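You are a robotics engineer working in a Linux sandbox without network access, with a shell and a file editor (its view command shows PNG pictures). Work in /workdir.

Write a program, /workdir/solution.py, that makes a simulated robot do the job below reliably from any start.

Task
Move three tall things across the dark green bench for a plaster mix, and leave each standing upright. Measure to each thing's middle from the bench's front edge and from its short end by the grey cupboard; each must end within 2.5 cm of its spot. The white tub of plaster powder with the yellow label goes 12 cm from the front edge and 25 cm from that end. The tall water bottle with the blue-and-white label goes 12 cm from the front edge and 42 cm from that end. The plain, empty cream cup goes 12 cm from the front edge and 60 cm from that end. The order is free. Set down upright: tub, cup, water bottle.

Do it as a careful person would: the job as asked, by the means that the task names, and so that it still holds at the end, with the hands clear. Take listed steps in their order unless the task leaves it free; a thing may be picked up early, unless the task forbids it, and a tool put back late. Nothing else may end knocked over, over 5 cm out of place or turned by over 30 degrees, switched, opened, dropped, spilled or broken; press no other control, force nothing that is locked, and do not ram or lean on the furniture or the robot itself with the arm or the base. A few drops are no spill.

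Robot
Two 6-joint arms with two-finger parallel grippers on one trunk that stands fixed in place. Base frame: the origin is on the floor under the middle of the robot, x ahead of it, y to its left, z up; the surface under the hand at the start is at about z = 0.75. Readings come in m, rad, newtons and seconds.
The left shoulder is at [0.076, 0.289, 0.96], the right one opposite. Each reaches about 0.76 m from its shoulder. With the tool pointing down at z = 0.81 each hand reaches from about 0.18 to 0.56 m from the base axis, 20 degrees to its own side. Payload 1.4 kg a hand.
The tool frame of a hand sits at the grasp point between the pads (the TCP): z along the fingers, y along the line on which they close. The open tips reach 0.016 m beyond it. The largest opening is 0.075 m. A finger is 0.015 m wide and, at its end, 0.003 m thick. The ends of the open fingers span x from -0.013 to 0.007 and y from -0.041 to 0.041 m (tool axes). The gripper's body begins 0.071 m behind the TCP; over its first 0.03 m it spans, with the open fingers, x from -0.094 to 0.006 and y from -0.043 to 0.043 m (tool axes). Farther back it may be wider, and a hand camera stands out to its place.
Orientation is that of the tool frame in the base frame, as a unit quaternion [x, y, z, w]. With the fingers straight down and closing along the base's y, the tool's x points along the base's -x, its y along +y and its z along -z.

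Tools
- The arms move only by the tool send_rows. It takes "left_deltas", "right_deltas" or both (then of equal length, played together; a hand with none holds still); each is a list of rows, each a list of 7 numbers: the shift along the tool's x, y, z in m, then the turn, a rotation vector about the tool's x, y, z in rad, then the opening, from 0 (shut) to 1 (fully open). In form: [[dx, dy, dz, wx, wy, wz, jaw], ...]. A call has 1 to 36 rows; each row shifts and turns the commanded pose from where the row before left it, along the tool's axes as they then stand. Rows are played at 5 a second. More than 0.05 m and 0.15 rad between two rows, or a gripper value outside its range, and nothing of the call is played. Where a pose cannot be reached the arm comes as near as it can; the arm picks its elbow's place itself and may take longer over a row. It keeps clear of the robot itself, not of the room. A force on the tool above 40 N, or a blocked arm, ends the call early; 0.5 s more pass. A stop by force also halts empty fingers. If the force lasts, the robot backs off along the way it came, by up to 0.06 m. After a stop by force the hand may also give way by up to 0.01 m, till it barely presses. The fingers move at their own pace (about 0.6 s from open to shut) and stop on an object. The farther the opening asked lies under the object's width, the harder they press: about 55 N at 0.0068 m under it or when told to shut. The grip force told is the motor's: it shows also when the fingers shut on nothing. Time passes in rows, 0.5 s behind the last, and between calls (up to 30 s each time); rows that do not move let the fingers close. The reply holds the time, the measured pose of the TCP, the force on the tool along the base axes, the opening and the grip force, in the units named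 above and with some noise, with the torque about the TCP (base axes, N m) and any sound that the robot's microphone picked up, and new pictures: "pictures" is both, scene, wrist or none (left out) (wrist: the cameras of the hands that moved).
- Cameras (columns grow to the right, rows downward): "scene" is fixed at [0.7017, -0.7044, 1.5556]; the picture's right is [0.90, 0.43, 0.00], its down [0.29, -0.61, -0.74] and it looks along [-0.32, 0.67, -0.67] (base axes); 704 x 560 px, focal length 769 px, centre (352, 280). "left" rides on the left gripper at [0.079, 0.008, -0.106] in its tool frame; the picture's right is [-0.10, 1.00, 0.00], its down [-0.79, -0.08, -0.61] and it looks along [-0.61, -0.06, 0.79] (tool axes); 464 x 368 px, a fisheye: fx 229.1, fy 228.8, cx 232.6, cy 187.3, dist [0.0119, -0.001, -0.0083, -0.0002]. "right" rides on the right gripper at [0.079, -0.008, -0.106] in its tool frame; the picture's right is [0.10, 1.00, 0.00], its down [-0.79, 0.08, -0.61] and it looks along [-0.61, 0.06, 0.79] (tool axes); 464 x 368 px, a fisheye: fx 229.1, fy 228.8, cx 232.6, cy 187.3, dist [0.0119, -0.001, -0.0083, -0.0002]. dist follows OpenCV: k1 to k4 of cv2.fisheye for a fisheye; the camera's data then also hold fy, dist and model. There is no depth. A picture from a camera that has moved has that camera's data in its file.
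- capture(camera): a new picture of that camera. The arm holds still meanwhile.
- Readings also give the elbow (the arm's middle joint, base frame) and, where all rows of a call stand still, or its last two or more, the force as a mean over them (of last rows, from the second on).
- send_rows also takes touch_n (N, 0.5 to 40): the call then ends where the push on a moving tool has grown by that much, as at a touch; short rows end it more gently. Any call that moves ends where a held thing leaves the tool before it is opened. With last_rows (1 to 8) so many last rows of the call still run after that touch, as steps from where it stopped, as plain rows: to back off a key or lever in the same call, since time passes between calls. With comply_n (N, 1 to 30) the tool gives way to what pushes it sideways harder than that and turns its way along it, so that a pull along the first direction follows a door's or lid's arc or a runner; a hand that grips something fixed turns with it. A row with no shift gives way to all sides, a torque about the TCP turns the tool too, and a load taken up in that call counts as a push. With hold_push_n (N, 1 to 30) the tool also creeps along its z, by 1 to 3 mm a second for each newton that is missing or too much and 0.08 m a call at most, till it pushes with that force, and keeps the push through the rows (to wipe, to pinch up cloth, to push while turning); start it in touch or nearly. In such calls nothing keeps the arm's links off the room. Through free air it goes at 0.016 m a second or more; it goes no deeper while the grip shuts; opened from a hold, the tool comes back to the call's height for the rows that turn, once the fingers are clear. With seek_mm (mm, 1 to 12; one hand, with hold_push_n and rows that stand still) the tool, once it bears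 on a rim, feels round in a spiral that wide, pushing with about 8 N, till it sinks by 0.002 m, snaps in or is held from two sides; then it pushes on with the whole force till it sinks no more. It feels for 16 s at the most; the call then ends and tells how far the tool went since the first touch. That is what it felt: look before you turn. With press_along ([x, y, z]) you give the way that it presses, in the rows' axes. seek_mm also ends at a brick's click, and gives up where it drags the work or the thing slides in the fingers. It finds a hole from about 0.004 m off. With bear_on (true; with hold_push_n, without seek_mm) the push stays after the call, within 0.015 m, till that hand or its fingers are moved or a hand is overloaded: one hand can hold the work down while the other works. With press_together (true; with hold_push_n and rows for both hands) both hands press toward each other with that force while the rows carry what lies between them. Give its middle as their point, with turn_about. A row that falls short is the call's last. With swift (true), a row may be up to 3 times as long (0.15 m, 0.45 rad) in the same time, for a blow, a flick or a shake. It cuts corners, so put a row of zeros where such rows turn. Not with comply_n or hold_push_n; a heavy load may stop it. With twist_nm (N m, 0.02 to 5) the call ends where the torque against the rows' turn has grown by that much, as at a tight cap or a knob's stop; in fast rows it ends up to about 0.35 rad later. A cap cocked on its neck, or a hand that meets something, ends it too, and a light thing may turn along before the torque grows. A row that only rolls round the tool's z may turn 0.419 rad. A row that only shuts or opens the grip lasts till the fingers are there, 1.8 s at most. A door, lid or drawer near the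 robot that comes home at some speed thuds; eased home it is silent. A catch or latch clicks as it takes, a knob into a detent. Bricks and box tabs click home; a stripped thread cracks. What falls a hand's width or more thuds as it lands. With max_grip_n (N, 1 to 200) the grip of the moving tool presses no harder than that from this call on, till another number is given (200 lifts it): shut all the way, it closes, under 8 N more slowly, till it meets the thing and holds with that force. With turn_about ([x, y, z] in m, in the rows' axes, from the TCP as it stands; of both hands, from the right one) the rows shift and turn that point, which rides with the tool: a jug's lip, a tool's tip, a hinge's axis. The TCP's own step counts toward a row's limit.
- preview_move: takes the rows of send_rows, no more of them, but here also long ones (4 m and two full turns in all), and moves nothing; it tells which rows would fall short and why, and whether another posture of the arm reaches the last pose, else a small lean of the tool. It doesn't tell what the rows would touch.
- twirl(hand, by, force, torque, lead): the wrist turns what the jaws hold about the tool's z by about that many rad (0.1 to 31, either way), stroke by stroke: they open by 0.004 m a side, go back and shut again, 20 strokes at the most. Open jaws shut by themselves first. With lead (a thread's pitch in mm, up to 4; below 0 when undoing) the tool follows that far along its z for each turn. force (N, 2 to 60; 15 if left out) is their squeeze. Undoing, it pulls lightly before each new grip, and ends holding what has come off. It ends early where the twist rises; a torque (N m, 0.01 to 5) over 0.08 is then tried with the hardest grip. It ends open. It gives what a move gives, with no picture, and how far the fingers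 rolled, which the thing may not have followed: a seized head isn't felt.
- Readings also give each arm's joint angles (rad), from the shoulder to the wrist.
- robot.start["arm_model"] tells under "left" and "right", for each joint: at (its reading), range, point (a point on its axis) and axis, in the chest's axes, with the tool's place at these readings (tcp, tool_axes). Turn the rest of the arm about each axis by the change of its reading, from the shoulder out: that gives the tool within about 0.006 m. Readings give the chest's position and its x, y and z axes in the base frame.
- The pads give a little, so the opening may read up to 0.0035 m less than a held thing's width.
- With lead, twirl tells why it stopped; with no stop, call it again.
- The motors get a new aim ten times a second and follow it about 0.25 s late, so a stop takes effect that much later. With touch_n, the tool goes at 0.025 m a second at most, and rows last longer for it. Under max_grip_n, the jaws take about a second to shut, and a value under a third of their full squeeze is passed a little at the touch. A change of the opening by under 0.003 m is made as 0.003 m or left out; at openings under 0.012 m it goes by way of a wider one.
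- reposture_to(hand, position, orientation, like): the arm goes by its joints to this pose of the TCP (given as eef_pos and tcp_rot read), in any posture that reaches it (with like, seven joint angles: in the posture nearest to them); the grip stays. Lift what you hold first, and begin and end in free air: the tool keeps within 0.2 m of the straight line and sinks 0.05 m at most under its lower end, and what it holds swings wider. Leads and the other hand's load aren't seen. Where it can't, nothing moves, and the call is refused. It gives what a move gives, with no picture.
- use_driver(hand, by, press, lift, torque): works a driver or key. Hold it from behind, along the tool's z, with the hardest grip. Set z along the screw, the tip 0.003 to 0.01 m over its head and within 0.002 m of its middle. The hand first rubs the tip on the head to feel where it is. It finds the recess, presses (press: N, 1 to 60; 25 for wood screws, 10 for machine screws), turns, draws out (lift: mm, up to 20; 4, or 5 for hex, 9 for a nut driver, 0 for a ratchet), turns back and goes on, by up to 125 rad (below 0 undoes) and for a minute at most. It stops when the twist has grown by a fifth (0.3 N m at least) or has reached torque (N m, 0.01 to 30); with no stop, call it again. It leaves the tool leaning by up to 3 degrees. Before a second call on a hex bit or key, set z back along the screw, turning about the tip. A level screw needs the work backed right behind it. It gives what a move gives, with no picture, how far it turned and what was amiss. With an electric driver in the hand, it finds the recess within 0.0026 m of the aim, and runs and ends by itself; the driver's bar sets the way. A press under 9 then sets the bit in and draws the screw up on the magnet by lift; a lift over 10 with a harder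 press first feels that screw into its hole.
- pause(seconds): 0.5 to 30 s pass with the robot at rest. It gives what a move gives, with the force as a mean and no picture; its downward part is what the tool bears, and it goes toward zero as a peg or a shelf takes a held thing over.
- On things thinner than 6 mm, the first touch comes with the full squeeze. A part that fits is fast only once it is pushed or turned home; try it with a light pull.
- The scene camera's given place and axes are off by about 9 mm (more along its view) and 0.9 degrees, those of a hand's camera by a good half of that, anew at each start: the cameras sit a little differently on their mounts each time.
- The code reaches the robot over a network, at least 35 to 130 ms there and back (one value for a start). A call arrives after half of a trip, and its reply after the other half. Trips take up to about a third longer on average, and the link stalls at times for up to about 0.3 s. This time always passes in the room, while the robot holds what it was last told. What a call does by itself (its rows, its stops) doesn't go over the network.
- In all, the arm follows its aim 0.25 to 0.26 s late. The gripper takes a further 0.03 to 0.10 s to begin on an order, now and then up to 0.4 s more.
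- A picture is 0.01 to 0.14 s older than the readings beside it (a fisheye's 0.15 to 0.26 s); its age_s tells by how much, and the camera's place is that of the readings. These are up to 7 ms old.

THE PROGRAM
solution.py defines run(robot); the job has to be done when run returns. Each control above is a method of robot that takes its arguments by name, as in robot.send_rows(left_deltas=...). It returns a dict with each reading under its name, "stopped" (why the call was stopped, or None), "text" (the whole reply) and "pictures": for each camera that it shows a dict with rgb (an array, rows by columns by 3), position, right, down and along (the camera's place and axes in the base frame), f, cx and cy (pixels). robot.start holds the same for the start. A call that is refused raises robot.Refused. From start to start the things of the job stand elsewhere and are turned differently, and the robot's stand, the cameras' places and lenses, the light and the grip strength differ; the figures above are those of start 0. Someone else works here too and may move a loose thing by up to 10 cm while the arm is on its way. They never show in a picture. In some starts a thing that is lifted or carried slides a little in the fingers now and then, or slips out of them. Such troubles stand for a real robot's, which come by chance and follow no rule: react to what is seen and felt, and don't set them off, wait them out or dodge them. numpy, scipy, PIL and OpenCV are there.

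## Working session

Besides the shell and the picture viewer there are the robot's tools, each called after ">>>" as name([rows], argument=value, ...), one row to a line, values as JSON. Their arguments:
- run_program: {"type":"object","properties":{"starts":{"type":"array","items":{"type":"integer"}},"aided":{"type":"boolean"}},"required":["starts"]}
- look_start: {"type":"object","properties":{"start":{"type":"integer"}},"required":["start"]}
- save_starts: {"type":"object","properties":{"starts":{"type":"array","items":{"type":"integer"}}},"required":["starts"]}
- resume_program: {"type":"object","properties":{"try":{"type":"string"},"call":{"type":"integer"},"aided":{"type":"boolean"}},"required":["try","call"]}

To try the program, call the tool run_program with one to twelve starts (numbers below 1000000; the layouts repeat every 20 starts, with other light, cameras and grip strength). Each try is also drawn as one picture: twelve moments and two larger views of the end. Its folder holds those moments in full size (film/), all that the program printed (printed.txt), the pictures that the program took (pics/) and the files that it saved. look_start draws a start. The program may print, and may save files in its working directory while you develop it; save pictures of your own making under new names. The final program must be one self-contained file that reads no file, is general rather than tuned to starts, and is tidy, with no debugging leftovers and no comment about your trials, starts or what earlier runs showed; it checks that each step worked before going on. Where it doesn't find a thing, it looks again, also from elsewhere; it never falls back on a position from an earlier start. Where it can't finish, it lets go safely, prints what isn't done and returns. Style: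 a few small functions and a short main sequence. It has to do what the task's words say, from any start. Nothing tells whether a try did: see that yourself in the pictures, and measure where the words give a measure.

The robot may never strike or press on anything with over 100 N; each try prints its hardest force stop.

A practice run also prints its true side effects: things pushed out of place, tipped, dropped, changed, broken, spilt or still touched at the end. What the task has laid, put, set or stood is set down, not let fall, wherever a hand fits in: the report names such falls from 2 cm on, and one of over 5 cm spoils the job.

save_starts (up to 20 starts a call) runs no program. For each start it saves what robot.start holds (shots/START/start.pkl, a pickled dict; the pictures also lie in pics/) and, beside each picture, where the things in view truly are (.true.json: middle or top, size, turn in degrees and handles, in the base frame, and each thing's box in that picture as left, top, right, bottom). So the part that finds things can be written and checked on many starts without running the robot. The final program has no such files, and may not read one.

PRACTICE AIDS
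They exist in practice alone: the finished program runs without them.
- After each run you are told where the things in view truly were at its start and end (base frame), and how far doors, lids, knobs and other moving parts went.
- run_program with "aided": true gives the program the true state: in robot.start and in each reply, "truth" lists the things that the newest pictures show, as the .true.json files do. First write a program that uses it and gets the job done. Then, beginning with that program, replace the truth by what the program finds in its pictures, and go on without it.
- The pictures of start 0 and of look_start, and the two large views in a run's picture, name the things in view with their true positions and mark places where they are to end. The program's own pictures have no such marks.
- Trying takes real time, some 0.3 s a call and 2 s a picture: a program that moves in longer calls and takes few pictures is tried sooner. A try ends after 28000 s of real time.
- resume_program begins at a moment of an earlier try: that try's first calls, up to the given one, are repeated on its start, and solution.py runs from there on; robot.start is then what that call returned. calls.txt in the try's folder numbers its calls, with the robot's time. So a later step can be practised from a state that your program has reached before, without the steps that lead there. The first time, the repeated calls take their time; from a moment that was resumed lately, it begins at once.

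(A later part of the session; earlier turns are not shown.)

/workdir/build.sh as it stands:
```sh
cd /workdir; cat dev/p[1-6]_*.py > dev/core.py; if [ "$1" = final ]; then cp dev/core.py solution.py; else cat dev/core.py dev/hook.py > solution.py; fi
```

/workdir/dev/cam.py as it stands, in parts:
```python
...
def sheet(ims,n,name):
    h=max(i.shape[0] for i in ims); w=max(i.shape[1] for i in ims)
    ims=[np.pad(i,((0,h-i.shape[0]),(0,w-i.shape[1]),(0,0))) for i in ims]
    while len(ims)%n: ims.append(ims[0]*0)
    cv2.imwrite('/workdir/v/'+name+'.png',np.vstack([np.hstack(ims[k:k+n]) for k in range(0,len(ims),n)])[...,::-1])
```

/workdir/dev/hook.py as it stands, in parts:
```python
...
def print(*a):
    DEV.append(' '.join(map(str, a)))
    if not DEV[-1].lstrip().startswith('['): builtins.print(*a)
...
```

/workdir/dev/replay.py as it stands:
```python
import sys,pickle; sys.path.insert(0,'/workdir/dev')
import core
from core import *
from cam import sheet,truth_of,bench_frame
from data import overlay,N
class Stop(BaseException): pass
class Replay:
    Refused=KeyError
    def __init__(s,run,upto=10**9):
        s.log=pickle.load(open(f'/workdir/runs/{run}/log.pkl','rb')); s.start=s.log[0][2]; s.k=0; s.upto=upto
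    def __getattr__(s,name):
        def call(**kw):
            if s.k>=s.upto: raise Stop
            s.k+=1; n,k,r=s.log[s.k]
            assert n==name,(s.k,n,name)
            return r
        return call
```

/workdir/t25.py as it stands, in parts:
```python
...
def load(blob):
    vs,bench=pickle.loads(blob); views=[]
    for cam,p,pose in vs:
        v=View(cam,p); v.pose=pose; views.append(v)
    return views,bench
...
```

>>> run_program(starts=[48,34], aided=true)

```text
start 48: the program ran to its end; ended at 271 s after 203 calls; force stops 0; side effects: none; picture: runs/020_start48/film.png
truly, at the start (base frame, m): plaster tub middle [0.44, -0.365, 0.795], turned -34.0 degrees; workbench top [0.545, -0.39, 0.75], turned -90.0 degrees; instrument cup middle [0.293, -0.128, 0.798], turned 144.0 degrees; water bottle middle [0.478, -0.137, 0.856], turned -78.0 degrees; lid middle [0.478, -0.137, 0.96], turned -78.0 degrees; green mixing bowl middle [0.474, 0.06, 0.788], turned -90.0 degrees; kitchen scale tare button middle [0.438, 0.175, 0.769], slid to -0.0 (shut 0.0, open 0.002); articulator upper arm middle [0.595, 0.11, 0.804], turned to -0.0 degrees (shut 0.0, open 115.0); kitchen scale middle [0.524, 0.23, 0.759], turned -90.0 degrees; brass hinge articulator middle [0.609, 0.11, 0.785], turned -90.0 degrees; water beaker middle [0.634, 0.03, 0.798], turned -90.0 degrees
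truly, at the end (base frame, m): plaster tub middle [0.3, 0.101, 0.795], turned 42.0 degrees; workbench top [0.545, -0.39, 0.75], turned -90.0 degrees; instrument cup middle [0.299, -0.244, 0.798], turned 115.0 degrees; water bottle middle [0.298, -0.071, 0.856], turned -55.0 degrees; lid middle [0.298, -0.071, 0.96], turned -55.0 degrees; kitchen scale tare button middle [0.438, 0.175, 0.769], slid to -0.0 (shut 0.0, open 0.002); kitchen scale middle [0.524, 0.23, 0.759], turned -90.0 degrees
truly, parts that move: kitchen scale tare button slides from 0 (shut) to 2 (open) mm: -0 at the start, -0 to -0 on the way, -0 at the end; articulator upper arm turns from 0 (shut) to 115 (open) degrees: -0 at the start, -0 to -0 on the way, -0 at the end; top bench drawer unit drawer slides from 0 (shut) to 495 (open) mm: 0 at the start, 0 to 0 on the way, 0 at the end
Looking again: test: no way.
Looking again: test: no way.
The tub stands 0.1 cm from its spot.
The bottle stands 0.3 cm from its spot.
The cup stands 0.1 cm from its spot.

start 34: the program ran to its end; ended at 342 s after 262 calls; force stops 0; side effects: none; picture: runs/020_start34/film.png
truly, at the start (base frame, m): plaster tub middle [0.455, -0.317, 0.795], turned 22.0 degrees; workbench top [0.392, -0.308, 0.75], turned -135.0 degrees; instrument cup middle [0.455, -0.057, 0.798], turned 174.0 degrees; water bottle middle [0.776, -0.258, 0.856], turned 56.0 degrees; black phone middle [0.412, -0.454, 0.829], turned -91.0 degrees; white plastic dish middle [0.312, -0.544, 1.067], turned -135.0 degrees; grey phone stand middle [0.33, -0.53, 0.766], turned -141.0 degrees; pair of casts in bite middle [0.431, -0.552, 0.78], turned -59.0 degrees; bagged cast middle [0.512, -0.57, 0.845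], turned -133.0 degrees; plaster mixing spatula middle [0.645, -0.33, 0.755], turned -135.0 degrees; pink wax wad middle [0.383, -0.582, 0.76], turned -150.0 degrees; bagged cast middle [0.508, -0.573, 0.807], turned 45.0 degrees; bagged cast middle [0.301, -0.619, 0.796], turned 15.0 degrees; bagged cast middle [0.511, -0.571, 0.769], turned -137.0 degrees; bagged cast middle [0.289, -0.62, 0.765], turned -115.0 degrees; bagged cast middle [0.438, -0.619, 0.787], turned -134.0 degrees
truly, at the end (base frame, m): plaster tub middle [0.568, 0.214, 0.795], turned 94.0 degrees; workbench top [0.392, -0.308, 0.75], turned -135.0 degrees; instrument cup middle [0.324, -0.033, 0.798], turned 163.0 degrees; water bottle middle [0.456, 0.09, 0.856], turned 98.0 degrees; white plastic dish middle [0.312, -0.544, 1.067], turned -135.0 degrees; yellow note middle [0.29, -0.547, 1.027], turned -135.0 degrees; black phone middle [0.412, -0.454, 0.829], turned -91.0 degrees; blue job tray middle [0.431, -0.587, 1.074], turned -133.0 degrees; lid middle [0.456, 0.09, 0.96], turned 98.0 degrees; beige note middle [0.209, -0.629, 1.012], turned -135.0 degrees; grey phone stand middle [0.33, -0.53, 0.766], turned -141.0 degrees; cream note middle [0.147, -0.681, 1.012], turned -135.0 degrees; pair of casts in bite middle [0.431, -0.552, 0.78], turned -59.0 degrees; bagged cast middle [0.301, -0.619, 0.796], turned 15.0 degrees; bagged cast middle [0.512, -0.57, 0.845], turned -133.0 degrees; pink wax wad middle [0.383, -0.582, 0.76], turned -150.0 degrees
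truly, parts that move: top bench drawer unit drawer slides from 0 (shut) to 495 (open) mm: 0 at the start, 0 to 0 on the way, 0 at the end; articulator upper arm turns from 0 (shut) to 115 (open) degrees: -0 at the start, -0 to -0 on the way, -0 at the end; kitchen scale tare button slides from 0 (shut) to 2 (open) mm: -0 at the start, -0 to -0 on the way, -0 at the end; second bench drawer unit drawer slides from 0 (shut) to 495 (open) mm: 0 at the start, 0 to 0 on the way, 0 at the end
Looking again: test: no way.
Looking again: test: no way.
The tub stands 0.5 cm from its spot.
The bottle stands 1.3 cm from its spot.
The cup stands 0.8 cm from its spot.
```

```bash
cd /workdir && grep -hE "survey|plan|Start|Giv|Look|!!" runs/020_start48/dev.txt runs/020_start34/dev.txt | cut -c1-200; python3 t27.py 020_start48 34 9 | grep cand | tail -9; sh build.sh final; python3 -c "import solution"; awk 'length>120' solution.py
```

```text
[17] survey 6.8s bench [0.1814 0.3537] -90.5 [('tub', [719.9, 261.9], [-2.4, -3.2]), ('bottle', [491.3, 301.2], [0.7, -2.9]), ('cup', [482.9, 114.2], [-1.3, -2.1])]
Looking again: test: no way.
[34] survey 8.3s bench [0.185  0.3529] -90.7 [('tub', [720.7, 261.3], [-2.1, -5.8]), ('bottle', [492.2, 301.3], [2.6, -5.8]), ('cup', [483.1, 114.1], [0.5, -3.5])]
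[34] plan 16.9s cup right tilt 20.0 swing 0.0 side -1 cost 0.29 [ 0.2935 -0.1315] [ 0.298  -0.2485] 7
[78] survey 6.2s bench [0.1817 0.3544] -90.5 [('tub', [720.0, 261.3], [-3.1, -2.8]), ('bottle', [491.9, 300.5], [0.0, -3.1]), ('cup', [599.9, 120.5], [-1.9, -2.5])]
[78] plan 4.1s tub right tilt 30.0 swing 25.0 side 1 cost 1.69 [ 0.4369 -0.3678] [0.2996 0.1034] 24
[136] survey 6.6s bench [0.1812 0.3517] -90.4 [('tub', [250.2, 121.0], [0.6, -0.2]), ('bottle', [490.5, 300.7], [0.8, -3.6]), ('cup', [598.2, 120.4], [-1.1, -3.2])]
Looking again: test: no way.
[153] survey 8.4s bench [0.184 0.35 ] -90.6 [('tub', [250.3, 120.5], [2.0, -2.4]), ('bottle', [489.0, 300.5], [1.7, -4.9]), ('cup', [597.5, 120.3], [-0.6, -4.7])]
[153] plan 0.7s bottle right tilt 45.0 swing 0.0 side 0 cost 0.39 [ 0.4797 -0.1419] [ 0.2999 -0.0711] 10
[203] survey 6.1s bench [0.1813 0.3517] -90.4 [('tub', [250.6, 120.9], [0.4, -0.7]), ('bottle', [423.2, 119.4], [-0.3, -1.3]), ('cup', [598.8, 120.4], [-1.5, -3.9])]
[17] survey 6.8s bench [0.6551 0.4788] -134.6 [('tub', [703.5, 417.9], [4.1, 1.4]), ('bottle', [434.4, 604.0], [4.5, 3.5]), ('cup', [517.6, 233.2], [3.0, 3.5])]
Looking again: test: no way.
[34] survey 9.4s bench [0.6529 0.4804] -134.6 [('tub', [704.7, 418.0], [0.2, 2.2]), ('bottle', [435.4, 604.2], [0.9, 4.0]), ('cup', [519.0, 233.5], [-0.6, 4.0])]
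[34] plan 8.2s cup left tilt 20.0 swing 0.0 side 1 cost 0.22 [ 0.4544 -0.053 ] [ 0.3167 -0.0309] 7
[82] survey 6.5s bench [0.6572 0.4798] -134.6 [('tub', [704.5, 417.5], [4.5, 2.1]), ('bottle', [434.4, 603.4], [5.6, 4.8]), ('cup', [595.7, 123.9], [2.9, 1.8])]
[82] plan 2.9s tub right tilt 20.0 swing 0.0 side 1 cost 0.66 [ 0.4595 -0.3149] [ 0.51 -0.06] 14
[131] survey 5.5s bench [0.6558 0.4815] -134.4 [('tub', [493.4, 279.6], [3.9, 5.4]), ('bottle', [435.1, 603.3], [5.8, 6.4]), ('cup', [594.1, 123.3], [3.8, 4.0])]
Looking again: test: no way.
[148] survey 9.1s bench [0.651  0.4816] -134.4 [('tub', [493.4, 279.7], [-0.6, 5.4]), ('bottle', [435.1, 603.7], [1.6, 6.3]), ('cup', [594.2, 123.5], [-0.7, 3.8])]
[148] plan 3.5s tub left tilt 30.0 swing 0.0 side 1 cost 0.43 [ 0.5054 -0.0666] [0.5617 0.2191] 15
[202] survey 6.1s bench [0.6515 0.4781] -134.3 [('tub', [244.6, 121.4], [-0.6, 4.3]), ('bottle', [432.4, 603.7], [5.1, 4.9]), ('cup', [590.5, 123.3], [3.0, 2.7])]
[202] plan 0.1s bottle right tilt 75.0 swing 0.0 side 0 cost 1.44 [ 0.7811 -0.2531] [0.4438 0.0939] 22
[262] survey 6.2s bench [0.6558 0.4767] -134.7 [('tub', [245.8, 121.9], [1.4, 2.3]), ('bottle', [412.6, 130.4], [2.1, 1.8]), ('cup', [593.1, 123.2], [2.0, 1.6])]
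   cand tub [ 0.44 -0.37] [ 0.438 -0.371] 291 17.04
   cand tub [0.61 0.1 ] [0.61  0.105] 68 10.39
   cand tub [ 0.45 -0.43] [ 0.446 -0.416] 67 8.79
   cand bottle [ 0.47 -0.14] [ 0.48 -0.14] 338 9.08
   cand bottle [ 0.42 -0.51] [ 0.43  -0.536] 99 2.87
   cand bottle [ 0.42 -0.57] [ 0.43 -0.54] 99 1.61
   cand cup [ 0.29 -0.13] [ 0.292 -0.13 ] 260 9.73
   cand cup [ 0.29 -0.19] [ 0.292 -0.133] 210 3.79
   cand cup [0.46 0.03] [0.495 0.058] 9 3.47
```

View /workdir/v/a.png

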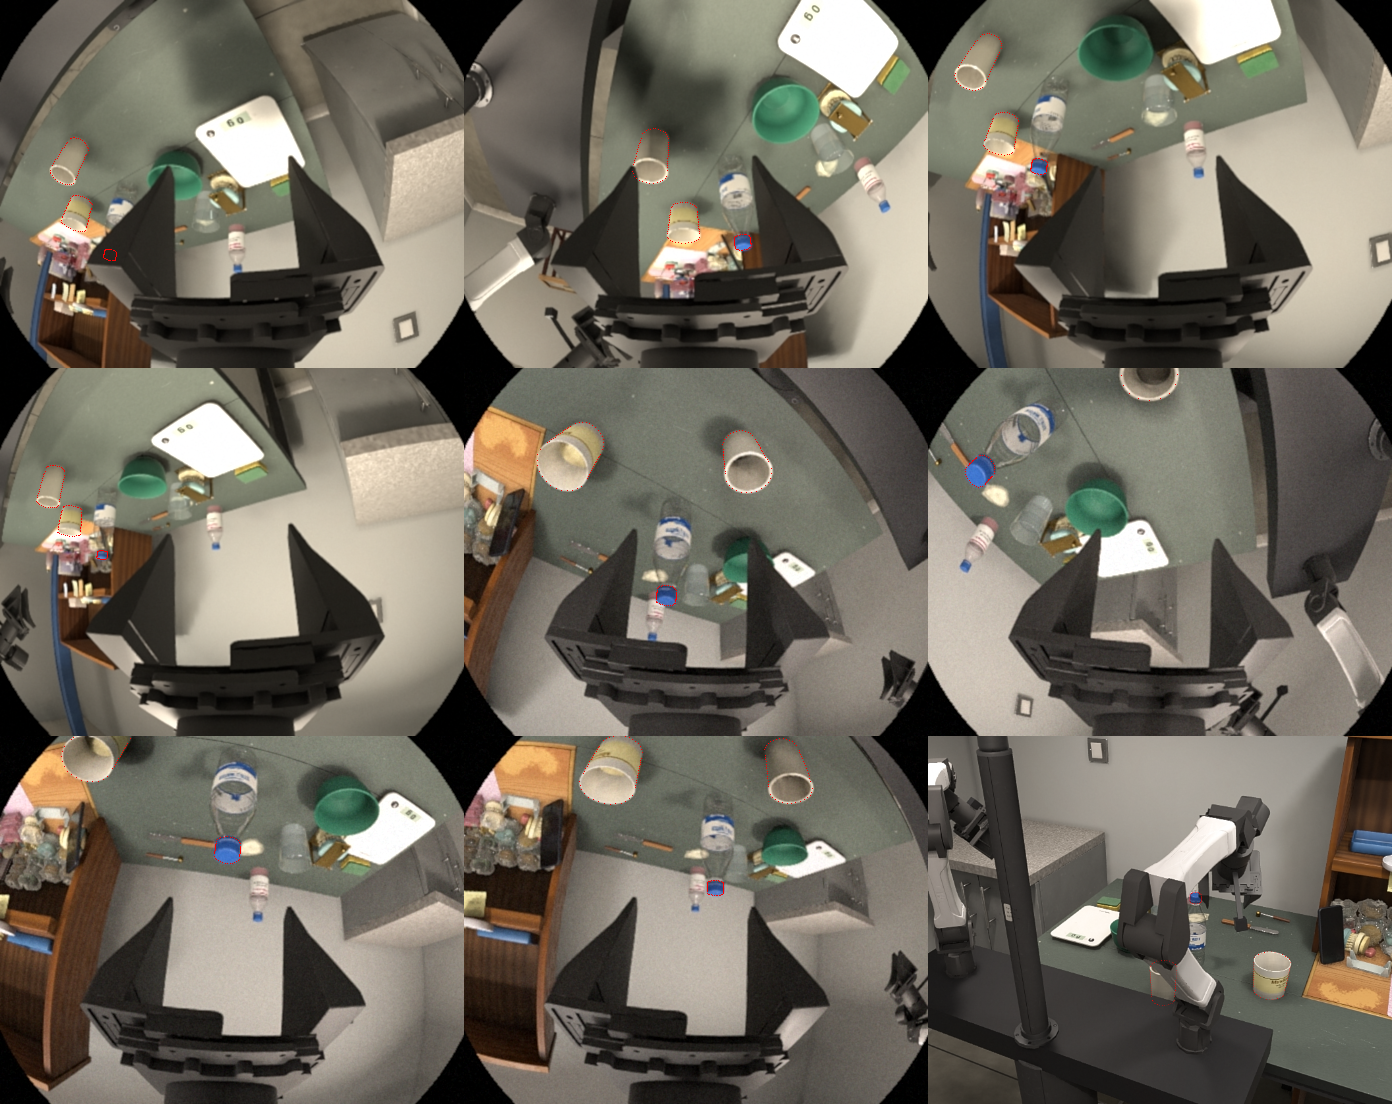

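>>> run_program(starts=[33,35,36,37,38,39,43,44,45,52,54,68], aided=false)

```text
start 33: the program ran to its end; ended at 632 s after 495 calls; force stops 0; side effects: water bottle tipped; water bottle was dropped, not set down; picture: runs/021_start33/film.png
truly, at the start (base frame, m): plaster tub middle [0.651, -0.248, 0.795], turned -82.0 degrees; workbench top [0.595, -0.39, 0.75], turned -90.0 degrees; instrument cup middle [0.424, -0.123, 0.798], turned -180.0 degrees; water bottle middle [0.725, -0.076, 0.856], turned -145.0 degrees; green mixing bowl middle [0.614, 0.06, 0.788], turned -90.0 degrees; kitchen scale tare button middle [0.578, 0.175, 0.769], slid to -0.0 (shut 0.0, open 0.002); top bench drawer unit drawer middle [0.499, 0.05, 0.636], slid to 0.0 (shut 0.0, open 0.495); lid middle [0.725, -0.076, 0.96], turned -145.0 degrees
truly, at the end (base frame, m): plaster tub middle [0.347, 0.102, 0.795], turned -25.0 degrees; workbench top [0.595, -0.39, 0.75], turned -90.0 degrees; instrument cup middle [0.349, -0.248, 0.798], turned 164.0 degrees; water bottle middle [0.326, 0.033, 0.781], turned -115.0 degrees; lid middle [0.232, 0.076, 0.781], turned -115.0 degrees
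truly, parts that move: kitchen scale tare button slides from 0 (shut) to 2 (open) mm: -0 at the start, -0 to -0 on the way, -0 at the end; top bench drawer unit drawer slides from 0 (shut) to 495 (open) mm: 0 at the start, 0 to 0 on the way, 0 at the end; articulator upper arm turns from 0 (shut) to 115 (open) degrees: -0 at the start, -0 to -0 on the way, -0 at the end; second bench drawer unit drawer slides from 0 (shut) to 495 (open) mm: 0 at the start, 0 to 0 on the way, 0 at the end; tooth case lid turns from 0 (shut) to 150 (open) degrees: -0 at the start, -0 to -0 on the way, -0 at the end
Starting over: the bottle is not where it was.
Starting over: the bottle is not where it was.
Starting over: the bottle is not where it was.
Starting over: the bottle is not where it was.
Starting over: the bottle is not where it was.
Starting over: the bottle is not where it was.
Starting over: the bottle is not where it was.
Starting over: the bottle is not where it was.
Starting over: the bottle is not where it was.
Starting over: the bottle is not where it was.
Starting over: the bottle is not where it was.
Starting over: the bottle is not where it was.
Starting over: the bottle is not where it was.
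The tub stands 0.2 cm from its spot.
Not done: the bottle is not known to stand on its spot.
The cup stands 0.0 cm from its spot.

start 35: the program ran to its end; ended at 224 s after 187 calls; force stops 0; side effects: none; picture: runs/021_start35/film.png
truly, at the start (base frame, m): plaster tub middle [0.589, -0.172, 0.795], turned 77.0 degrees; workbench top [0.595, -0.34, 0.75], turned -90.0 degrees; instrument cup middle [0.465, 0.032, 0.798], turned 104.0 degrees; water bottle middle [0.66, -0.002, 0.856], turned -71.0 degrees; green mixing bowl middle [0.58, 0.165, 0.788], turned -90.0 degrees; kitchen scale tare button middle [0.544, 0.28, 0.769], slid to -0.0 (shut 0.0, open 0.002); lid middle [0.66, -0.002, 0.96], turned -71.0 degrees; top bench drawer unit drawer middle [0.499, 0.1, 0.636], slid to 0.0 (shut 0.0, open 0.495); articulator upper arm middle [0.701, 0.215, 0.804], turned to -0.0 degrees (shut 0.0, open 115.0); kitchen scale middle [0.63, 0.335, 0.759], turned -90.0 degrees
truly, at the end (base frame, m): plaster tub middle [0.355, 0.149, 0.795], turned 114.0 degrees; workbench top [0.595, -0.34, 0.75], turned -90.0 degrees; instrument cup middle [0.348, -0.201, 0.798], turned 86.0 degrees; water bottle middle [0.354, -0.017, 0.856], turned -52.0 degrees; lid middle [0.354, -0.017, 0.96], turned -52.0 degrees; kitchen scale tare button middle [0.544, 0.28, 0.769], slid to -0.0 (shut 0.0, open 0.002)
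truly, parts that move: kitchen scale tare button slides from 0 (shut) to 2 (open) mm: -0 at the start, -0 to -0 on the way, -0 at the end; top bench drawer unit drawer slides from 0 (shut) to 495 (open) mm: 0 at the start, 0 to 0 on the way, 0 at the end; articulator upper arm turns from 0 (shut) to 115 (open) degrees: -0 at the start, -0 to -0 on the way, -0 at the end; second bench drawer unit drawer slides from 0 (shut) to 495 (open) mm: 0 at the start, 0 to 0 on the way, 0 at the end
The tub stands 0.7 cm from its spot.
The bottle stands 0.7 cm from its spot.
The cup stands 0.0 cm from its spot.

start 36: the program ran to its end; ended at 218 s after 182 calls; force stops 0; side effects: none; picture: runs/021_start36/film.png
truly, at the start (base frame, m): plaster tub middle [0.494, -0.166, 0.795], turned 20.0 degrees; workbench top [0.595, -0.39, 0.75], turned -90.0 degrees; instrument cup middle [0.379, -0.034, 0.798], turned 143.0 degrees; water bottle middle [0.722, -0.107, 0.856], turned 50.0 degrees; green mixing bowl middle [0.58, 0.095, 0.788], turned -90.0 degrees; kitchen scale tare button middle [0.544, 0.21, 0.769], slid to -0.0 (shut 0.0, open 0.002); lid middle [0.722, -0.107, 0.96], turned 50.0 degrees; top bench drawer unit drawer middle [0.499, 0.05, 0.636], slid to 0.0 (shut 0.0, open 0.495); black phone middle [0.713, -0.48, 0.829], turned -46.0 degrees
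truly, at the end (base frame, m): plaster tub middle [0.347, 0.093, 0.795], turned 59.0 degrees; workbench top [0.595, -0.39, 0.75], turned -90.0 degrees; instrument cup middle [0.349, -0.248, 0.798], turned 114.0 degrees; water bottle middle [0.353, -0.068, 0.856], turned 73.0 degrees; lid middle [0.353, -0.068, 0.96], turned 73.0 degrees
truly, parts that move: kitchen scale tare button slides from 0 (shut) to 2 (open) mm: -0 at the start, -0 to -0 on the way, -0 at the end; top bench drawer unit drawer slides from 0 (shut) to 495 (open) mm: 0 at the start, 0 to 0 on the way, 0 at the end; articulator upper arm turns from 0 (shut) to 115 (open) degrees: -0 at the start, -0 to -0 on the way, -0 at the end; second bench drawer unit drawer slides from 0 (shut) to 495 (open) mm: 0 at the start, 0 to 0 on the way, 0 at the end
The tub stands 0.6 cm from its spot.
The bottle stands 0.5 cm from its spot.
The cup stands 0.2 cm from its spot.

start 37: the program ran to its end; ended at 233 s after 183 calls; force stops 0; side effects: none; picture: runs/021_start37/film.png
truly, at the start (base frame, m): plaster tub middle [0.434, -0.237, 0.795], turned -10.0 degrees; workbench top [0.595, -0.34, 0.75], turned -90.0 degrees; instrument cup middle [0.474, -0.01, 0.798], turned 61.0 degrees; water bottle middle [0.68, -0.059, 0.856], turned 15.0 degrees; green mixing bowl middle [0.537, 0.11, 0.788], turned -90.0 degrees; kitchen scale tare button middle [0.501, 0.225, 0.769], slid to -0.0 (shut 0.0, open 0.002); lid middle [0.68, -0.059, 0.96], turned 15.0 degrees; top bench drawer unit drawer middle [0.499, 0.1, 0.636], slid to 0.0 (shut 0.0, open 0.495); articulator upper arm middle [0.658, 0.16, 0.804], turned to -0.0 degrees (shut 0.0, open 115.0); kitchen scale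 middle [0.587, 0.28, 0.759], turned -90.0 degrees
truly, at the end (base frame, m): plaster tub middle [0.35, 0.148, 0.795], turned 34.0 degrees; workbench top [0.595, -0.34, 0.75], turned -90.0 degrees; instrument cup middle [0.35, -0.201, 0.798], turned 43.0 degrees; water bottle middle [0.35, -0.019, 0.856], turned 38.0 degrees; lid middle [0.35, -0.019, 0.96], turned 38.0 degrees; kitchen scale tare button middle [0.501, 0.225, 0.769], slid to -0.0 (shut 0.0, open 0.002); kitchen scale middle [0.587, 0.28, 0.759], turned -90.0 degrees
truly, parts that move: kitchen scale tare button slides from 0 (shut) to 2 (open) mm: -0 at the start, -0 to -0 on the way, -0 at the end; top bench drawer unit drawer slides from 0 (shut) to 495 (open) mm: 0 at the start, 0 to 0 on the way, 0 at the end; articulator upper arm turns from 0 (shut) to 115 (open) degrees: -0 at the start, -0 to -0 on the way, -0 at the end; second bench drawer unit drawer slides from 0 (shut) to 495 (open) mm: 0 at the start, 0 to 0 on the way, 0 at the end
The tub stands 0.2 cm from its spot.
The bottle stands 0.3 cm from its spot.
The cup stands 0.1 cm from its spot.

start 38: the program ran to its end; ended at 221 s after 180 calls; force stops 0; side effects: none; picture: runs/021_start38/film.png
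truly, at the start (base frame, m): plaster tub middle [0.558, -0.359, 0.795], turned 83.0 degrees; workbench top [0.595, -0.39, 0.75], turned -90.0 degrees; instrument cup middle [0.39, -0.169, 0.798], turned 145.0 degrees; water bottle middle [0.659, -0.138, 0.856], turned 80.0 degrees; green mixing bowl middle [0.48, 0.06, 0.788], turned -90.0 degrees; kitchen scale tare button middle [0.444, 0.175, 0.769], slid to -0.0 (shut 0.0, open 0.002); articulator upper arm middle [0.601, 0.11, 0.804], turned to -0.0 degrees (shut 0.0, open 115.0); kitchen scale middle [0.53, 0.23, 0.759], turned -90.0 degrees; brass hinge articulator middle [0.615, 0.11, 0.785], turned -90.0 degrees; top bench drawer unit drawer middle [0.499, 0.05, 0.636], slid to 0.0 (shut 0.0, open 0.495); water beaker middle [0.64, 0.03, 0.798], turned -90.0 degrees; lid middle [0.659, -0.138, 0.96], turned 80.0 degrees
truly, at the end (base frame, m): plaster tub middle [0.353, 0.094, 0.795], turned 146.0 degrees; workbench top [0.595, -0.39, 0.75], turned -90.0 degrees; instrument cup middle [0.35, -0.242, 0.798], turned 134.0 degrees; water bottle middle [0.358, -0.071, 0.856], turned 104.0 degrees; lid middle [0.358, -0.071, 0.96], turned 104.0 degrees; kitchen scale tare button middle [0.444, 0.175, 0.769], slid to -0.0 (shut 0.0, open 0.002); kitchen scale middle [0.53, 0.23, 0.759], turned -90.0 degrees
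truly, parts that move: kitchen scale tare button slides from 0 (shut) to 2 (open) mm: -0 at the start, -0 to -0 on the way, -0 at the end; articulator upper arm turns from 0 (shut) to 115 (open) degrees: -0 at the start, -0 to -0 on the way, -0 at the end; top bench drawer unit drawer slides from 0 (shut) to 495 (open) mm: 0 at the start, 0 to 0 on the way, 0 at the end; second bench drawer unit drawer slides from 0 (shut) to 495 (open) mm: 0 at the start, 0 to 0 on the way, 0 at the end
The tub stands 0.7 cm from its spot.
The bottle stands 0.9 cm from its spot.
The cup stands 0.6 cm from its spot.

start 39: the program ran to its end; ended at 227 s after 182 calls; force stops 0; side effects: none; picture: runs/021_start39/film.png
truly, at the start (base frame, m): plaster tub middle [0.594, -0.301, 0.795], turned 91.0 degrees; workbench top [0.645, -0.34, 0.75], turned -90.0 degrees; instrument cup middle [0.486, -0.101, 0.798], turned -167.0 degrees; water bottle middle [0.681, -0.037, 0.856], turned 146.0 degrees; green mixing bowl middle [0.529, 0.11, 0.788], turned -90.0 degrees; kitchen scale tare button middle [0.493, 0.225, 0.769], slid to -0.0 (shut 0.0, open 0.002); articulator upper arm middle [0.65, 0.16, 0.804], turned to -0.0 degrees (shut 0.0, open 115.0); kitchen scale middle [0.579, 0.28, 0.759], turned -90.0 degrees; lid middle [0.681, -0.037, 0.96], turned 146.0 degrees; brass hinge articulator middle [0.664, 0.16, 0.785], turned -90.0 degrees; top bench drawer unit drawer middle [0.549, 0.1, 0.636], slid to 0.0 (shut 0.0, open 0.495); water beaker middle [0.689, 0.08, 0.798], turned -90.0 degrees
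truly, at the end (base frame, m): plaster tub middle [0.403, 0.147, 0.795], turned 149.0 degrees; workbench top [0.645, -0.34, 0.75], turned -90.0 degrees; instrument cup middle [0.402, -0.196, 0.798], turned 178.0 degrees; water bottle middle [0.409, -0.018, 0.856], turned 163.0 degrees; lid middle [0.409, -0.018, 0.96], turned 163.0 degrees; kitchen scale tare button middle [0.493, 0.225, 0.769], slid to -0.0 (shut 0.0, open 0.002); kitchen scale middle [0.579, 0.28, 0.759], turned -90.0 degrees
truly, parts that move: kitchen scale tare button slides from 0 (shut) to 2 (open) mm: -0 at the start, -0 to -0 on the way, -0 at the end; articulator upper arm turns from 0 (shut) to 115 (open) degrees: -0 at the start, -0 to -0 on the way, -0 at the end; top bench drawer unit drawer slides from 0 (shut) to 495 (open) mm: 0 at the start, 0 to 0 on the way, 0 at the end; second bench drawer unit drawer slides from 0 (shut) to 495 (open) mm: 0 at the start, 0 to 0 on the way, 0 at the end
The tub stands 0.6 cm from its spot.
The bottle stands 1.0 cm from its spot.
The cup stands 0.4 cm from its spot.

start 43: the program ran to its end; ended at 232 s after 194 calls; force stops 0; side effects: none; picture: runs/021_start43/film.png
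truly, at the start (base frame, m): plaster tub middle [0.564, -0.181, 0.795], turned -116.0 degrees; workbench top [0.595, -0.29, 0.75], turned -90.0 degrees; instrument cup middle [0.471, -0.004, 0.798], turned 137.0 degrees; water bottle middle [0.663, -0.024, 0.856], turned 9.0 degrees; green mixing bowl middle [0.632, 0.16, 0.788], turned -90.0 degrees; top bench drawer unit drawer middle [0.499, 0.15, 0.636], slid to 0.0 (shut 0.0, open 0.495); lid middle [0.663, -0.024, 0.96], turned 9.0 degrees; yellow note middle [0.692, -0.532, 1.027], turned -90.0 degrees
truly, at the end (base frame, m): plaster tub middle [0.355, 0.201, 0.795], turned -75.0 degrees; workbench top [0.595, -0.29, 0.75], turned -90.0 degrees; instrument cup middle [0.348, -0.153, 0.798], turned 130.0 degrees; water bottle middle [0.353, 0.033, 0.856], turned -6.0 degrees; lid middle [0.353, 0.033, 0.96], turned -6.0 degrees
truly, parts that move: top bench drawer unit drawer slides from 0 (shut) to 495 (open) mm: 0 at the start, 0 to 0 on the way, 0 at the end; articulator upper arm turns from 0 (shut) to 115 (open) degrees: -0 at the start, -0 to -0 on the way, -0 at the end; kitchen scale tare button slides from 0 (shut) to 2 (open) mm: -0 at the start, -0 to -0 on the way, -0 at the end; second bench drawer unit drawer slides from 0 (shut) to 495 (open) mm: 0 at the start, 0 to 0 on the way, 0 at the end
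The tub stands 0.7 cm from its spot.
The bottle stands 0.7 cm from its spot.
The cup stands 0.4 cm from its spot.

start 44: the program ran to its end; ended at 222 s after 167 calls; force stops 0; side effects: none; picture: runs/021_start44/film.png
truly, at the start (base frame, m): plaster tub middle [0.426, -0.168, 0.795], turned 3.0 degrees; instrument cup middle [0.311, -0.058, 0.798], turned -60.0 degrees; water bottle middle [0.565, -0.014, 0.856], turned -128.0 degrees; lid middle [0.565, -0.014, 0.96], turned -128.0 degrees; green mixing bowl middle [0.508, 0.11, 0.788], turned -90.0 degrees; kitchen scale tare button middle [0.472, 0.225, 0.769], slid to -0.0 (shut 0.0, open 0.002); articulator upper arm middle [0.629, 0.16, 0.804], turned to -0.0 degrees (shut 0.0, open 115.0); kitchen scale middle [0.558, 0.28, 0.759], turned -90.0 degrees; brass hinge articulator middle [0.643, 0.16, 0.785], turned -90.0 degrees; water beaker middle [0.668, 0.08, 0.798], turned -90.0 degrees
truly, at the end (base frame, m): plaster tub middle [0.35, 0.149, 0.795], turned 44.0 degrees; workbench top [0.595, -0.34, 0.75], turned -90.0 degrees; instrument cup middle [0.351, -0.197, 0.798], turned -84.0 degrees; water bottle middle [0.35, -0.024, 0.856], turned -113.0 degrees; lid middle [0.35, -0.024, 0.96], turned -113.0 degrees; kitchen scale tare button middle [0.472, 0.225, 0.769], slid to -0.0 (shut 0.0, open 0.002); kitchen scale middle [0.558, 0.28, 0.759], turned -90.0 degrees; green mixing bowl middle [0.508, 0.11, 0.788], turned -90.0 degrees
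truly, parts that move: kitchen scale tare button slides from 0 (shut) to 2 (open) mm: -0 at the start, -0 to -0 on the way, -0 at the end; articulator upper arm turns from 0 (shut) to 115 (open) degrees: -0 at the start, -0 to -0 on the way, -0 at the end; top bench drawer unit drawer slides from 0 (shut) to 495 (open) mm: 0 at the start, 0 to 0 on the way, 0 at the end; second bench drawer unit drawer slides from 0 (shut) to 495 (open) mm: 0 at the start, 0 to 0 on the way, 0 at the end
The tub stands 0.1 cm from its spot.
The bottle stands 0.6 cm from its spot.
The cup stands 0.3 cm from its spot.

start 45: the program ran to its end; ended at 226 s after 170 calls; force stops 0; side effects: none; picture: runs/021_start45/film.png
truly, at the start (base frame, m): plaster tub middle [0.355, -0.259, 0.795], turned 172.0 degrees; workbench top [0.595, -0.39, 0.75], turned -90.0 degrees; instrument cup middle [0.355, -0.125, 0.798], turned -78.0 degrees; water bottle middle [0.644, -0.097, 0.856], turned -56.0 degrees; green mixing bowl middle [0.497, 0.06, 0.788], turned -90.0 degrees; kitchen scale tare button middle [0.461, 0.175, 0.769], slid to -0.0 (shut 0.0, open 0.002); lid middle [0.644, -0.097, 0.96], turned -56.0 degrees; articulator upper arm middle [0.618, 0.11, 0.804], turned to -0.0 degrees (shut 0.0, open 115.0); kitchen scale middle [0.547, 0.23, 0.759], turned -90.0 degrees; brass hinge articulator middle [0.632, 0.11, 0.785], turned -90.0 degrees; top bench drawer unit drawer middle [0.499, 0.05, 0.636], slid to 0.0 (shut 0.0, open 0.495); water beaker middle [0.657, 0.03, 0.798], turned -90.0 degrees
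truly, at the end (base frame, m): plaster tub middle [0.349, 0.105, 0.795], turned -139.0 degrees; workbench top [0.595, -0.39, 0.75], turned -90.0 degrees; instrument cup middle [0.356, -0.249, 0.798], turned -97.0 degrees; water bottle middle [0.349, -0.065, 0.856], turned -36.0 degrees; lid middle [0.349, -0.065, 0.96], turned -36.0 degrees; kitchen scale tare button middle [0.461, 0.175, 0.769], slid to -0.0 (shut 0.0, open 0.002); kitchen scale middle [0.547, 0.23, 0.759], turned -90.0 degrees
truly, parts that move: kitchen scale tare button slides from 0 (shut) to 2 (open) mm: -0 at the start, -0 to -0 on the way, -0 at the end; articulator upper arm turns from 0 (shut) to 115 (open) degrees: -0 at the start, -0 to -0 on the way, -0 at the end; top bench drawer unit drawer slides from 0 (shut) to 495 (open) mm: 0 at the start, 0 to 0 on the way, 0 at the end; second bench drawer unit drawer slides from 0 (shut) to 495 (open) mm: 0 at the start, 0 to 0 on the way, 0 at the end
Starting over: the cup has slid in the fingers.
The tub stands 0.5 cm from its spot.
The bottle stands 0.4 cm from its spot.
The cup stands 0.7 cm from its spot.

start 52: the program ran to its end; ended at 329 s after 275 calls; force stops 0; side effects: none; picture: runs/021_start52/film.png
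truly, at the start (base frame, m): plaster tub middle [0.506, -0.321, 0.795], turned -140.0 degrees; workbench top [0.392, -0.308, 0.75], turned -135.0 degrees; instrument cup middle [0.532, 0.073, 0.798], turned -34.0 degrees; water bottle middle [0.674, -0.129, 0.856], turned -100.0 degrees; lid middle [0.674, -0.129, 0.96], turned -100.0 degrees; black phone middle [0.412, -0.454, 0.829], turned -91.0 degrees; yellow note middle [0.29, -0.547, 1.027], turned -135.0 degrees; white plastic dish middle [0.312, -0.544, 1.067], turned -135.0 degrees
truly, at the end (base frame, m): plaster tub middle [0.575, 0.21, 0.795], turned -69.0 degrees; workbench top [0.392, -0.308, 0.75], turned -135.0 degrees; instrument cup middle [0.319, -0.027, 0.798], turned -57.0 degrees; water bottle middle [0.446, 0.106, 0.856], turned -70.0 degrees; white plastic dish middle [0.312, -0.544, 1.067], turned -135.0 degrees; yellow note middle [0.29, -0.547, 1.027], turned -135.0 degrees; black phone middle [0.412, -0.454, 0.829], turned -91.0 degrees; lid middle [0.446, 0.106, 0.96], turned -70.0 degrees; blue job tray middle [0.431, -0.587, 1.074], turned -133.0 degrees; beige note middle [0.209, -0.629, 1.012], turned -135.0 degrees; grey phone stand middle [0.33, -0.53, 0.766], turned -141.0 degrees; cream note middle [0.147, -0.681, 1.012], turned -135.0 degrees; pair of casts in bite middle [0.431, -0.552, 0.78], turned -59.0 degrees; bagged cast middle [0.301, -0.619, 0.796], turned 15.0 degrees; bagged cast middle [0.512, -0.57, 0.845], turned -133.0 degrees; pink wax wad middle [0.383, -0.582, 0.76], turned -150.0 degrees
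truly, parts that move: kitchen scale tare button slides from 0 (shut) to 2 (open) mm: -0 at the start, -0 to -0 on the way, -0 at the end; top bench drawer unit drawer slides from 0 (shut) to 495 (open) mm: 0 at the start, 0 to 0 on the way, 0 at the end; articulator upper arm turns from 0 (shut) to 115 (open) degrees: -0 at the start, -0 to -0 on the way, -0 at the end; second bench drawer unit drawer slides from 0 (shut) to 495 (open) mm: 0 at the start, 0 to 0 on the way, 0 at the end
The tub stands 1.1 cm from its spot.
The bottle stands 1.5 cm from its spot.
The cup stands 0.9 cm from its spot.

start 54: the program ran to its end; ended at 508 s after 345 calls; force stops 0; side effects: none; picture: runs/021_start54/film.png
truly, at the start (base frame, m): plaster tub middle [0.455, -0.317, 0.795], turned 22.0 degrees; workbench top [0.392, -0.308, 0.75], turned -135.0 degrees; instrument cup middle [0.455, -0.057, 0.798], turned 174.0 degrees; water bottle middle [0.776, -0.258, 0.856], turned 56.0 degrees; black phone middle [0.412, -0.454, 0.829], turned -91.0 degrees; yellow note middle [0.29, -0.547, 1.027], turned -135.0 degrees; white plastic dish middle [0.312, -0.544, 1.067], turned -135.0 degrees; grey phone stand middle [0.33, -0.53, 0.766], turned -141.0 degrees; blue job tray middle [0.431, -0.587, 1.074], turned -133.0 degrees; pair of casts in bite middle [0.431, -0.552, 0.78], turned -59.0 degrees; plaster mixing spatula middle [0.645, -0.33, 0.755], turned -135.0 degrees; bagged cast middle [0.512, -0.57, 0.845], turned -133.0 degrees; pink wax wad middle [0.383, -0.582, 0.76], turned -150.0 degrees; bagged cast middle [0.508, -0.573, 0.807], turned 45.0 degrees; bagged cast middle [0.301, -0.619, 0.796], turned 15.0 degrees; bagged cast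 middle [0.511, -0.571, 0.769], turned -137.0 degrees
truly, at the end (base frame, m): plaster tub middle [0.569, 0.207, 0.795], turned 91.0 degrees; workbench top [0.392, -0.308, 0.75], turned -135.0 degrees; instrument cup middle [0.322, -0.031, 0.798], turned 150.0 degrees; water bottle middle [0.449, 0.082, 0.856], turned 98.0 degrees; white plastic dish middle [0.312, -0.544, 1.067], turned -135.0 degrees; yellow note middle [0.29, -0.547, 1.027], turned -135.0 degrees; black phone middle [0.412, -0.454, 0.829], turned -91.0 degrees; blue job tray middle [0.431, -0.587, 1.074], turned -133.0 degrees; beige note middle [0.209, -0.629, 1.012], turned -135.0 degrees; lid middle [0.449, 0.082, 0.96], turned 98.0 degrees; grey phone stand middle [0.33, -0.53, 0.766], turned -141.0 degrees; yellow study cast middle [0.288, -0.684, 1.074], turned -145.0 degrees; cream note middle [0.147, -0.681, 1.012], turned -135.0 degrees; pair of casts in bite middle [0.431, -0.552, 0.78], turned -59.0 degrees; bagged cast middle [0.301, -0.619, 0.796], turned 15.0 degrees; bagged cast middle [0.512, -0.57, 0.845], turned -133.0 degrees
truly, parts that move: top bench drawer unit drawer slides from 0 (shut) to 495 (open) mm: 0 at the start, 0 to 0 on the way, 0 at the end; kitchen scale tare button slides from 0 (shut) to 2 (open) mm: -0 at the start, -0 to -0 on the way, -0 at the end; articulator upper arm turns from 0 (shut) to 115 (open) degrees: -0 at the start, -0 to -0 on the way, -0 at the end; second bench drawer unit drawer slides from 0 (shut) to 495 (open) mm: 0 at the start, 0 to 0 on the way, 0 at the end
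Starting over: something on the bench seems to have been moved.
Starting over: the cup has slid in the fingers.
Starting over: the tub has slid in the fingers.
Starting over: the bottle is not where it was.
The tub stands 0.7 cm from its spot.
The bottle stands 1.1 cm from its spot.
The cup stands 0.9 cm from its spot.

start 68: the program ran to its end; ended at 211 s after 169 calls; force stops 0; side effects: none; picture: runs/021_start68/film.png
truly, at the start (base frame, m): plaster tub middle [0.44, -0.365, 0.795], turned -34.0 degrees; workbench top [0.545, -0.39, 0.75], turned -90.0 degrees; instrument cup middle [0.293, -0.128, 0.798], turned 144.0 degrees; water bottle middle [0.478, -0.137, 0.856], turned -78.0 degrees; lid middle [0.478, -0.137, 0.96], turned -78.0 degrees; green mixing bowl middle [0.474, 0.06, 0.788], turned -90.0 degrees; kitchen scale tare button middle [0.438, 0.175, 0.769], slid to -0.0 (shut 0.0, open 0.002); articulator upper arm middle [0.595, 0.11, 0.804], turned to -0.0 degrees (shut 0.0, open 115.0); water beaker middle [0.634, 0.03, 0.798], turned -90.0 degrees; brass hinge articulator middle [0.609, 0.11, 0.785], turned -90.0 degrees; kitchen scale middle [0.524, 0.23, 0.759], turned -90.0 degrees
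truly, at the end (base frame, m): plaster tub middle [0.302, 0.102, 0.795], turned 38.0 degrees; workbench top [0.545, -0.39, 0.75], turned -90.0 degrees; instrument cup middle [0.298, -0.243, 0.798], turned 121.0 degrees; water bottle middle [0.297, -0.074, 0.856], turned -55.0 degrees; lid middle [0.297, -0.074, 0.96], turned -55.0 degrees; kitchen scale tare button middle [0.438, 0.175, 0.769], slid to -0.0 (shut 0.0, open 0.002); kitchen scale middle [0.524, 0.23, 0.759], turned -90.0 degrees
truly, parts that move: kitchen scale tare button slides from 0 (shut) to 2 (open) mm: -0 at the start, -0 to -0 on the way, -0 at the end; articulator upper arm turns from 0 (shut) to 115 (open) degrees: -0 at the start, -0 to -0 on the way, -0 at the end; top bench drawer unit drawer slides from 0 (shut) to 495 (open) mm: 0 at the start, 0 to 0 on the way, 0 at the end
The tub stands 0.3 cm from its spot.
The bottle stands 0.6 cm from its spot.
The cup stands 0.3 cm from its spot.
```

View /workdir/runs/021_start33/film.png

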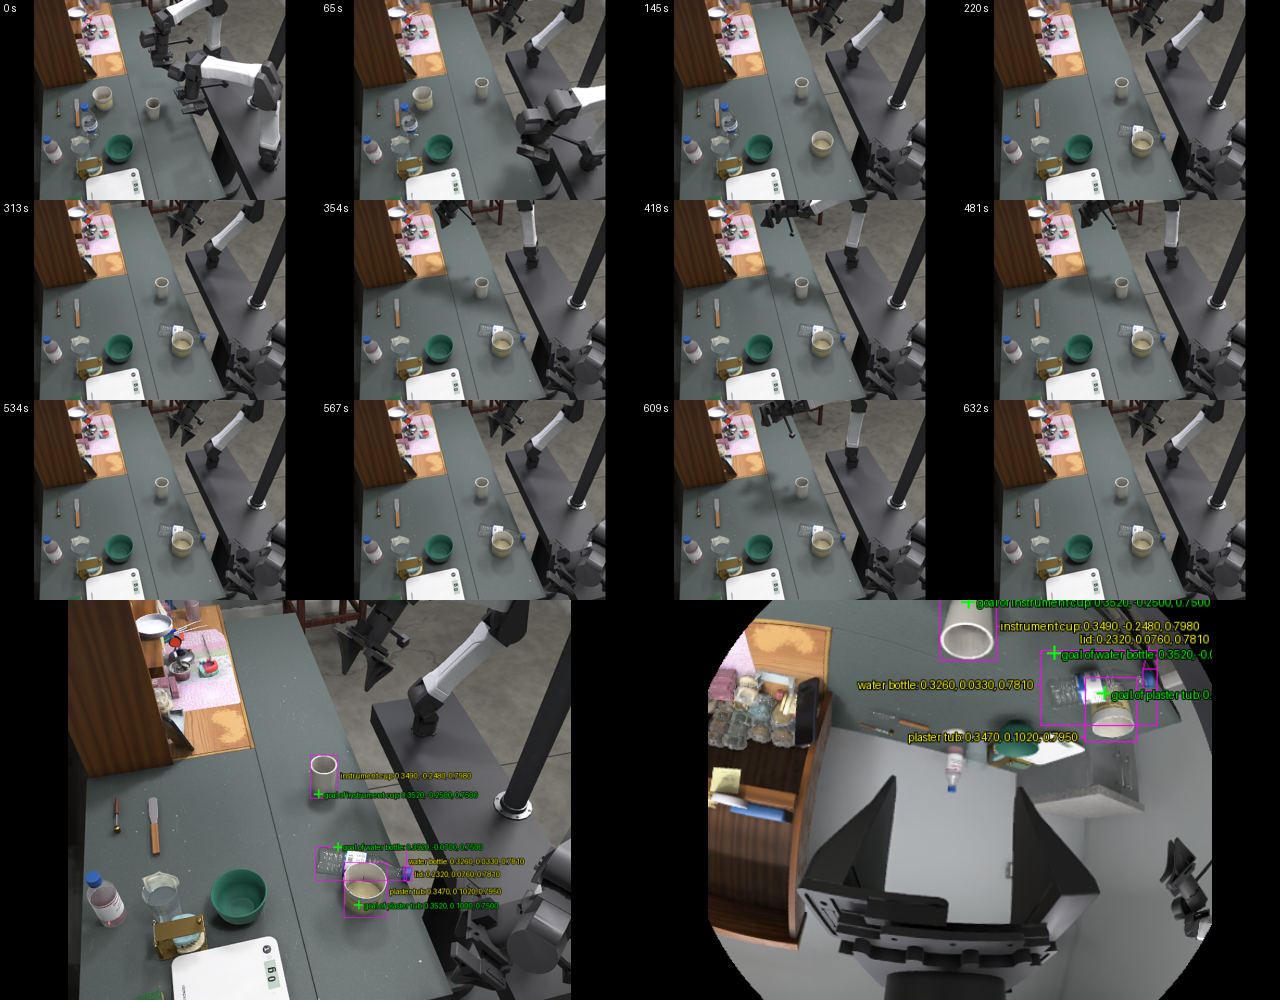

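```bash
cd /workdir && sed -n 118,200p runs/021_start33/calls.txt | awk '{printf "%s:%s:%s  ", $1,$2,substr($4,1,4)} END{print ""}'; ls runs/021_start33/pics | grep png | sed -n 50,110p | tr '\n' ' '
```

```text
118:144.9:capt  119:145.0:capt  120:155.4:send  121:155.4:capt  122:155.5:capt  123:156.9:send  124:157.0:capt  125:157.1:capt  126:157.2:capt  127:158.6:send  128:160.0:send  129:161.1:send  130:162.3:send  131:163.4:send  132:164.6:send  133:164.7:capt  134:166.8:send  135:168.1:send  136:169.3:send  137:170.5:send  138:171.6:send  139:171.7:capt  140:172.9:send  141:174.9:send  142:175.0:capt  143:176.4:send  144:176.4:capt  145:177.9:send  146:177.9:capt  147:178.1:capt  148:178.2:capt  149:182.0:send  150:182.0:capt  151:182.1:capt  152:182.2:capt  153:185.7:send  154:185.7:capt  155:185.9:capt  156:186.0:capt  157:189.4:send  158:189.4:capt  159:189.6:capt  160:189.7:capt  161:191.1:send  162:191.2:capt  163:192.4:send  164:192.4:capt  165:196.3:send  166:198.1:send  167:200.3:send  168:202.2:send  169:203.8:send  170:206.2:send  171:208.1:send  172:208.2:capt  173:210.4:send  174:210.4:capt  175:213.0:send  176:213.1:capt  177:215.2:send  178:215.3:capt  179:217.5:send  180:217.5:capt  181:219.7:send  182:219.8:capt  183:219.9:capt  184:228.8:send  185:228.8:capt  186:228.9:capt  187:230.1:send  188:230.2:capt  189:230.2:capt  190:230.3:capt  191:231.8:send  192:232.9:send  193:234.1:send  194:237.1:send  195:239.1:send  196:239.1:capt  197:241.1:send  198:241.2:capt  199:243.7:send  200:243.8:capt  
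097_right.png 098_scene.png 099_left.png 101_right.png 102_scene.png 103_left.png 105_right.png 106_scene.png 107_left.png 109_right.png 111_right.png 121_left.png 124_left.png 126_left.png 128_right.png 130_right.png 133_right.png 134_scene.png 137_scene.png 138_left.png 140_scene.png 141_left.png 142_right.png 149_right.png 156_right.png 159_right.png 162_right.png 164_right.png 165_scene.png 166_left.png 168_right.png 169_scene.png 170_left.png 172_right.png 173_scene.png 174_left.png 176_right.png 177_scene.png 178_left.png 180_right.png 182_right.png 191_left.png 193_left.png 196_left.png 198_right.png 200_right.png 202_right.png 203_scene.png 205_scene.png 206_left.png 208_scene.png 209_left.png 210_right.png 216_left.png 218_left.png 221_left.png 223_right.png 225_right.png 227_right.png 228_scene.png 230_scene.png 
```

```bash
cd /workdir && python3 - <<'E'
import sys; sys.path.insert(0,'dev')
from cam import sheet
import cv2, numpy as np, json
ims=[]
for n in "156_right 159_right 162_right 164_right 168_right 172_right 176_right 177_scene 178_left 180_right 182_right 191_left".split():
    im=cv2.resize(cv2.imread(f'runs/021_start33/pics/{n}.png')[...,::-1],(464,368)).copy(); cv2.putText(im,n,(5,20),0,0.6,(255,255,0),2); ims.append(im)
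    j=json.load(open(f'runs/021_start33/pics/{n}.json')); print(n,j['position'],j['along'])
sheet(ims,4,'a')
E
```

```text
156_right [0.614, -0.1245, 0.9078] [0.8568, 0.3632, 0.366]
159_right [0.6122, -0.1257, 0.9019] [0.8573, 0.3657, 0.3624]
162_right [0.6078, -0.127, 0.9081] [0.8685, 0.3695, 0.3304]
164_right [0.611, -0.1266, 0.9286] [0.8604, 0.3657, 0.355]
168_right [0.4817, -0.1461, 0.9297] [0.8351, 0.4085, 0.3683]
172_right [0.3683, -0.1382, 0.9279] [0.7686, 0.5236, 0.3677]
176_right [0.2611, -0.1533, 0.9271] [0.6748, 0.6371, 0.3725]
177_scene [0.6074, 0.6968, 1.85] [-0.1729, -0.6335, -0.7541]
178_left [0.1928, 0.462, 1.0967] [0.8329, -0.5089, -0.2175]
180_right [0.2502, -0.1614, 0.9092] [0.6821, 0.6415, 0.3512]
182_right [0.2512, -0.1607, 0.91] [0.6811, 0.6375, 0.3602]
191_left [0.213, 0.3487, 1.1216] [0.6575, -0.3893, -0.645]
```

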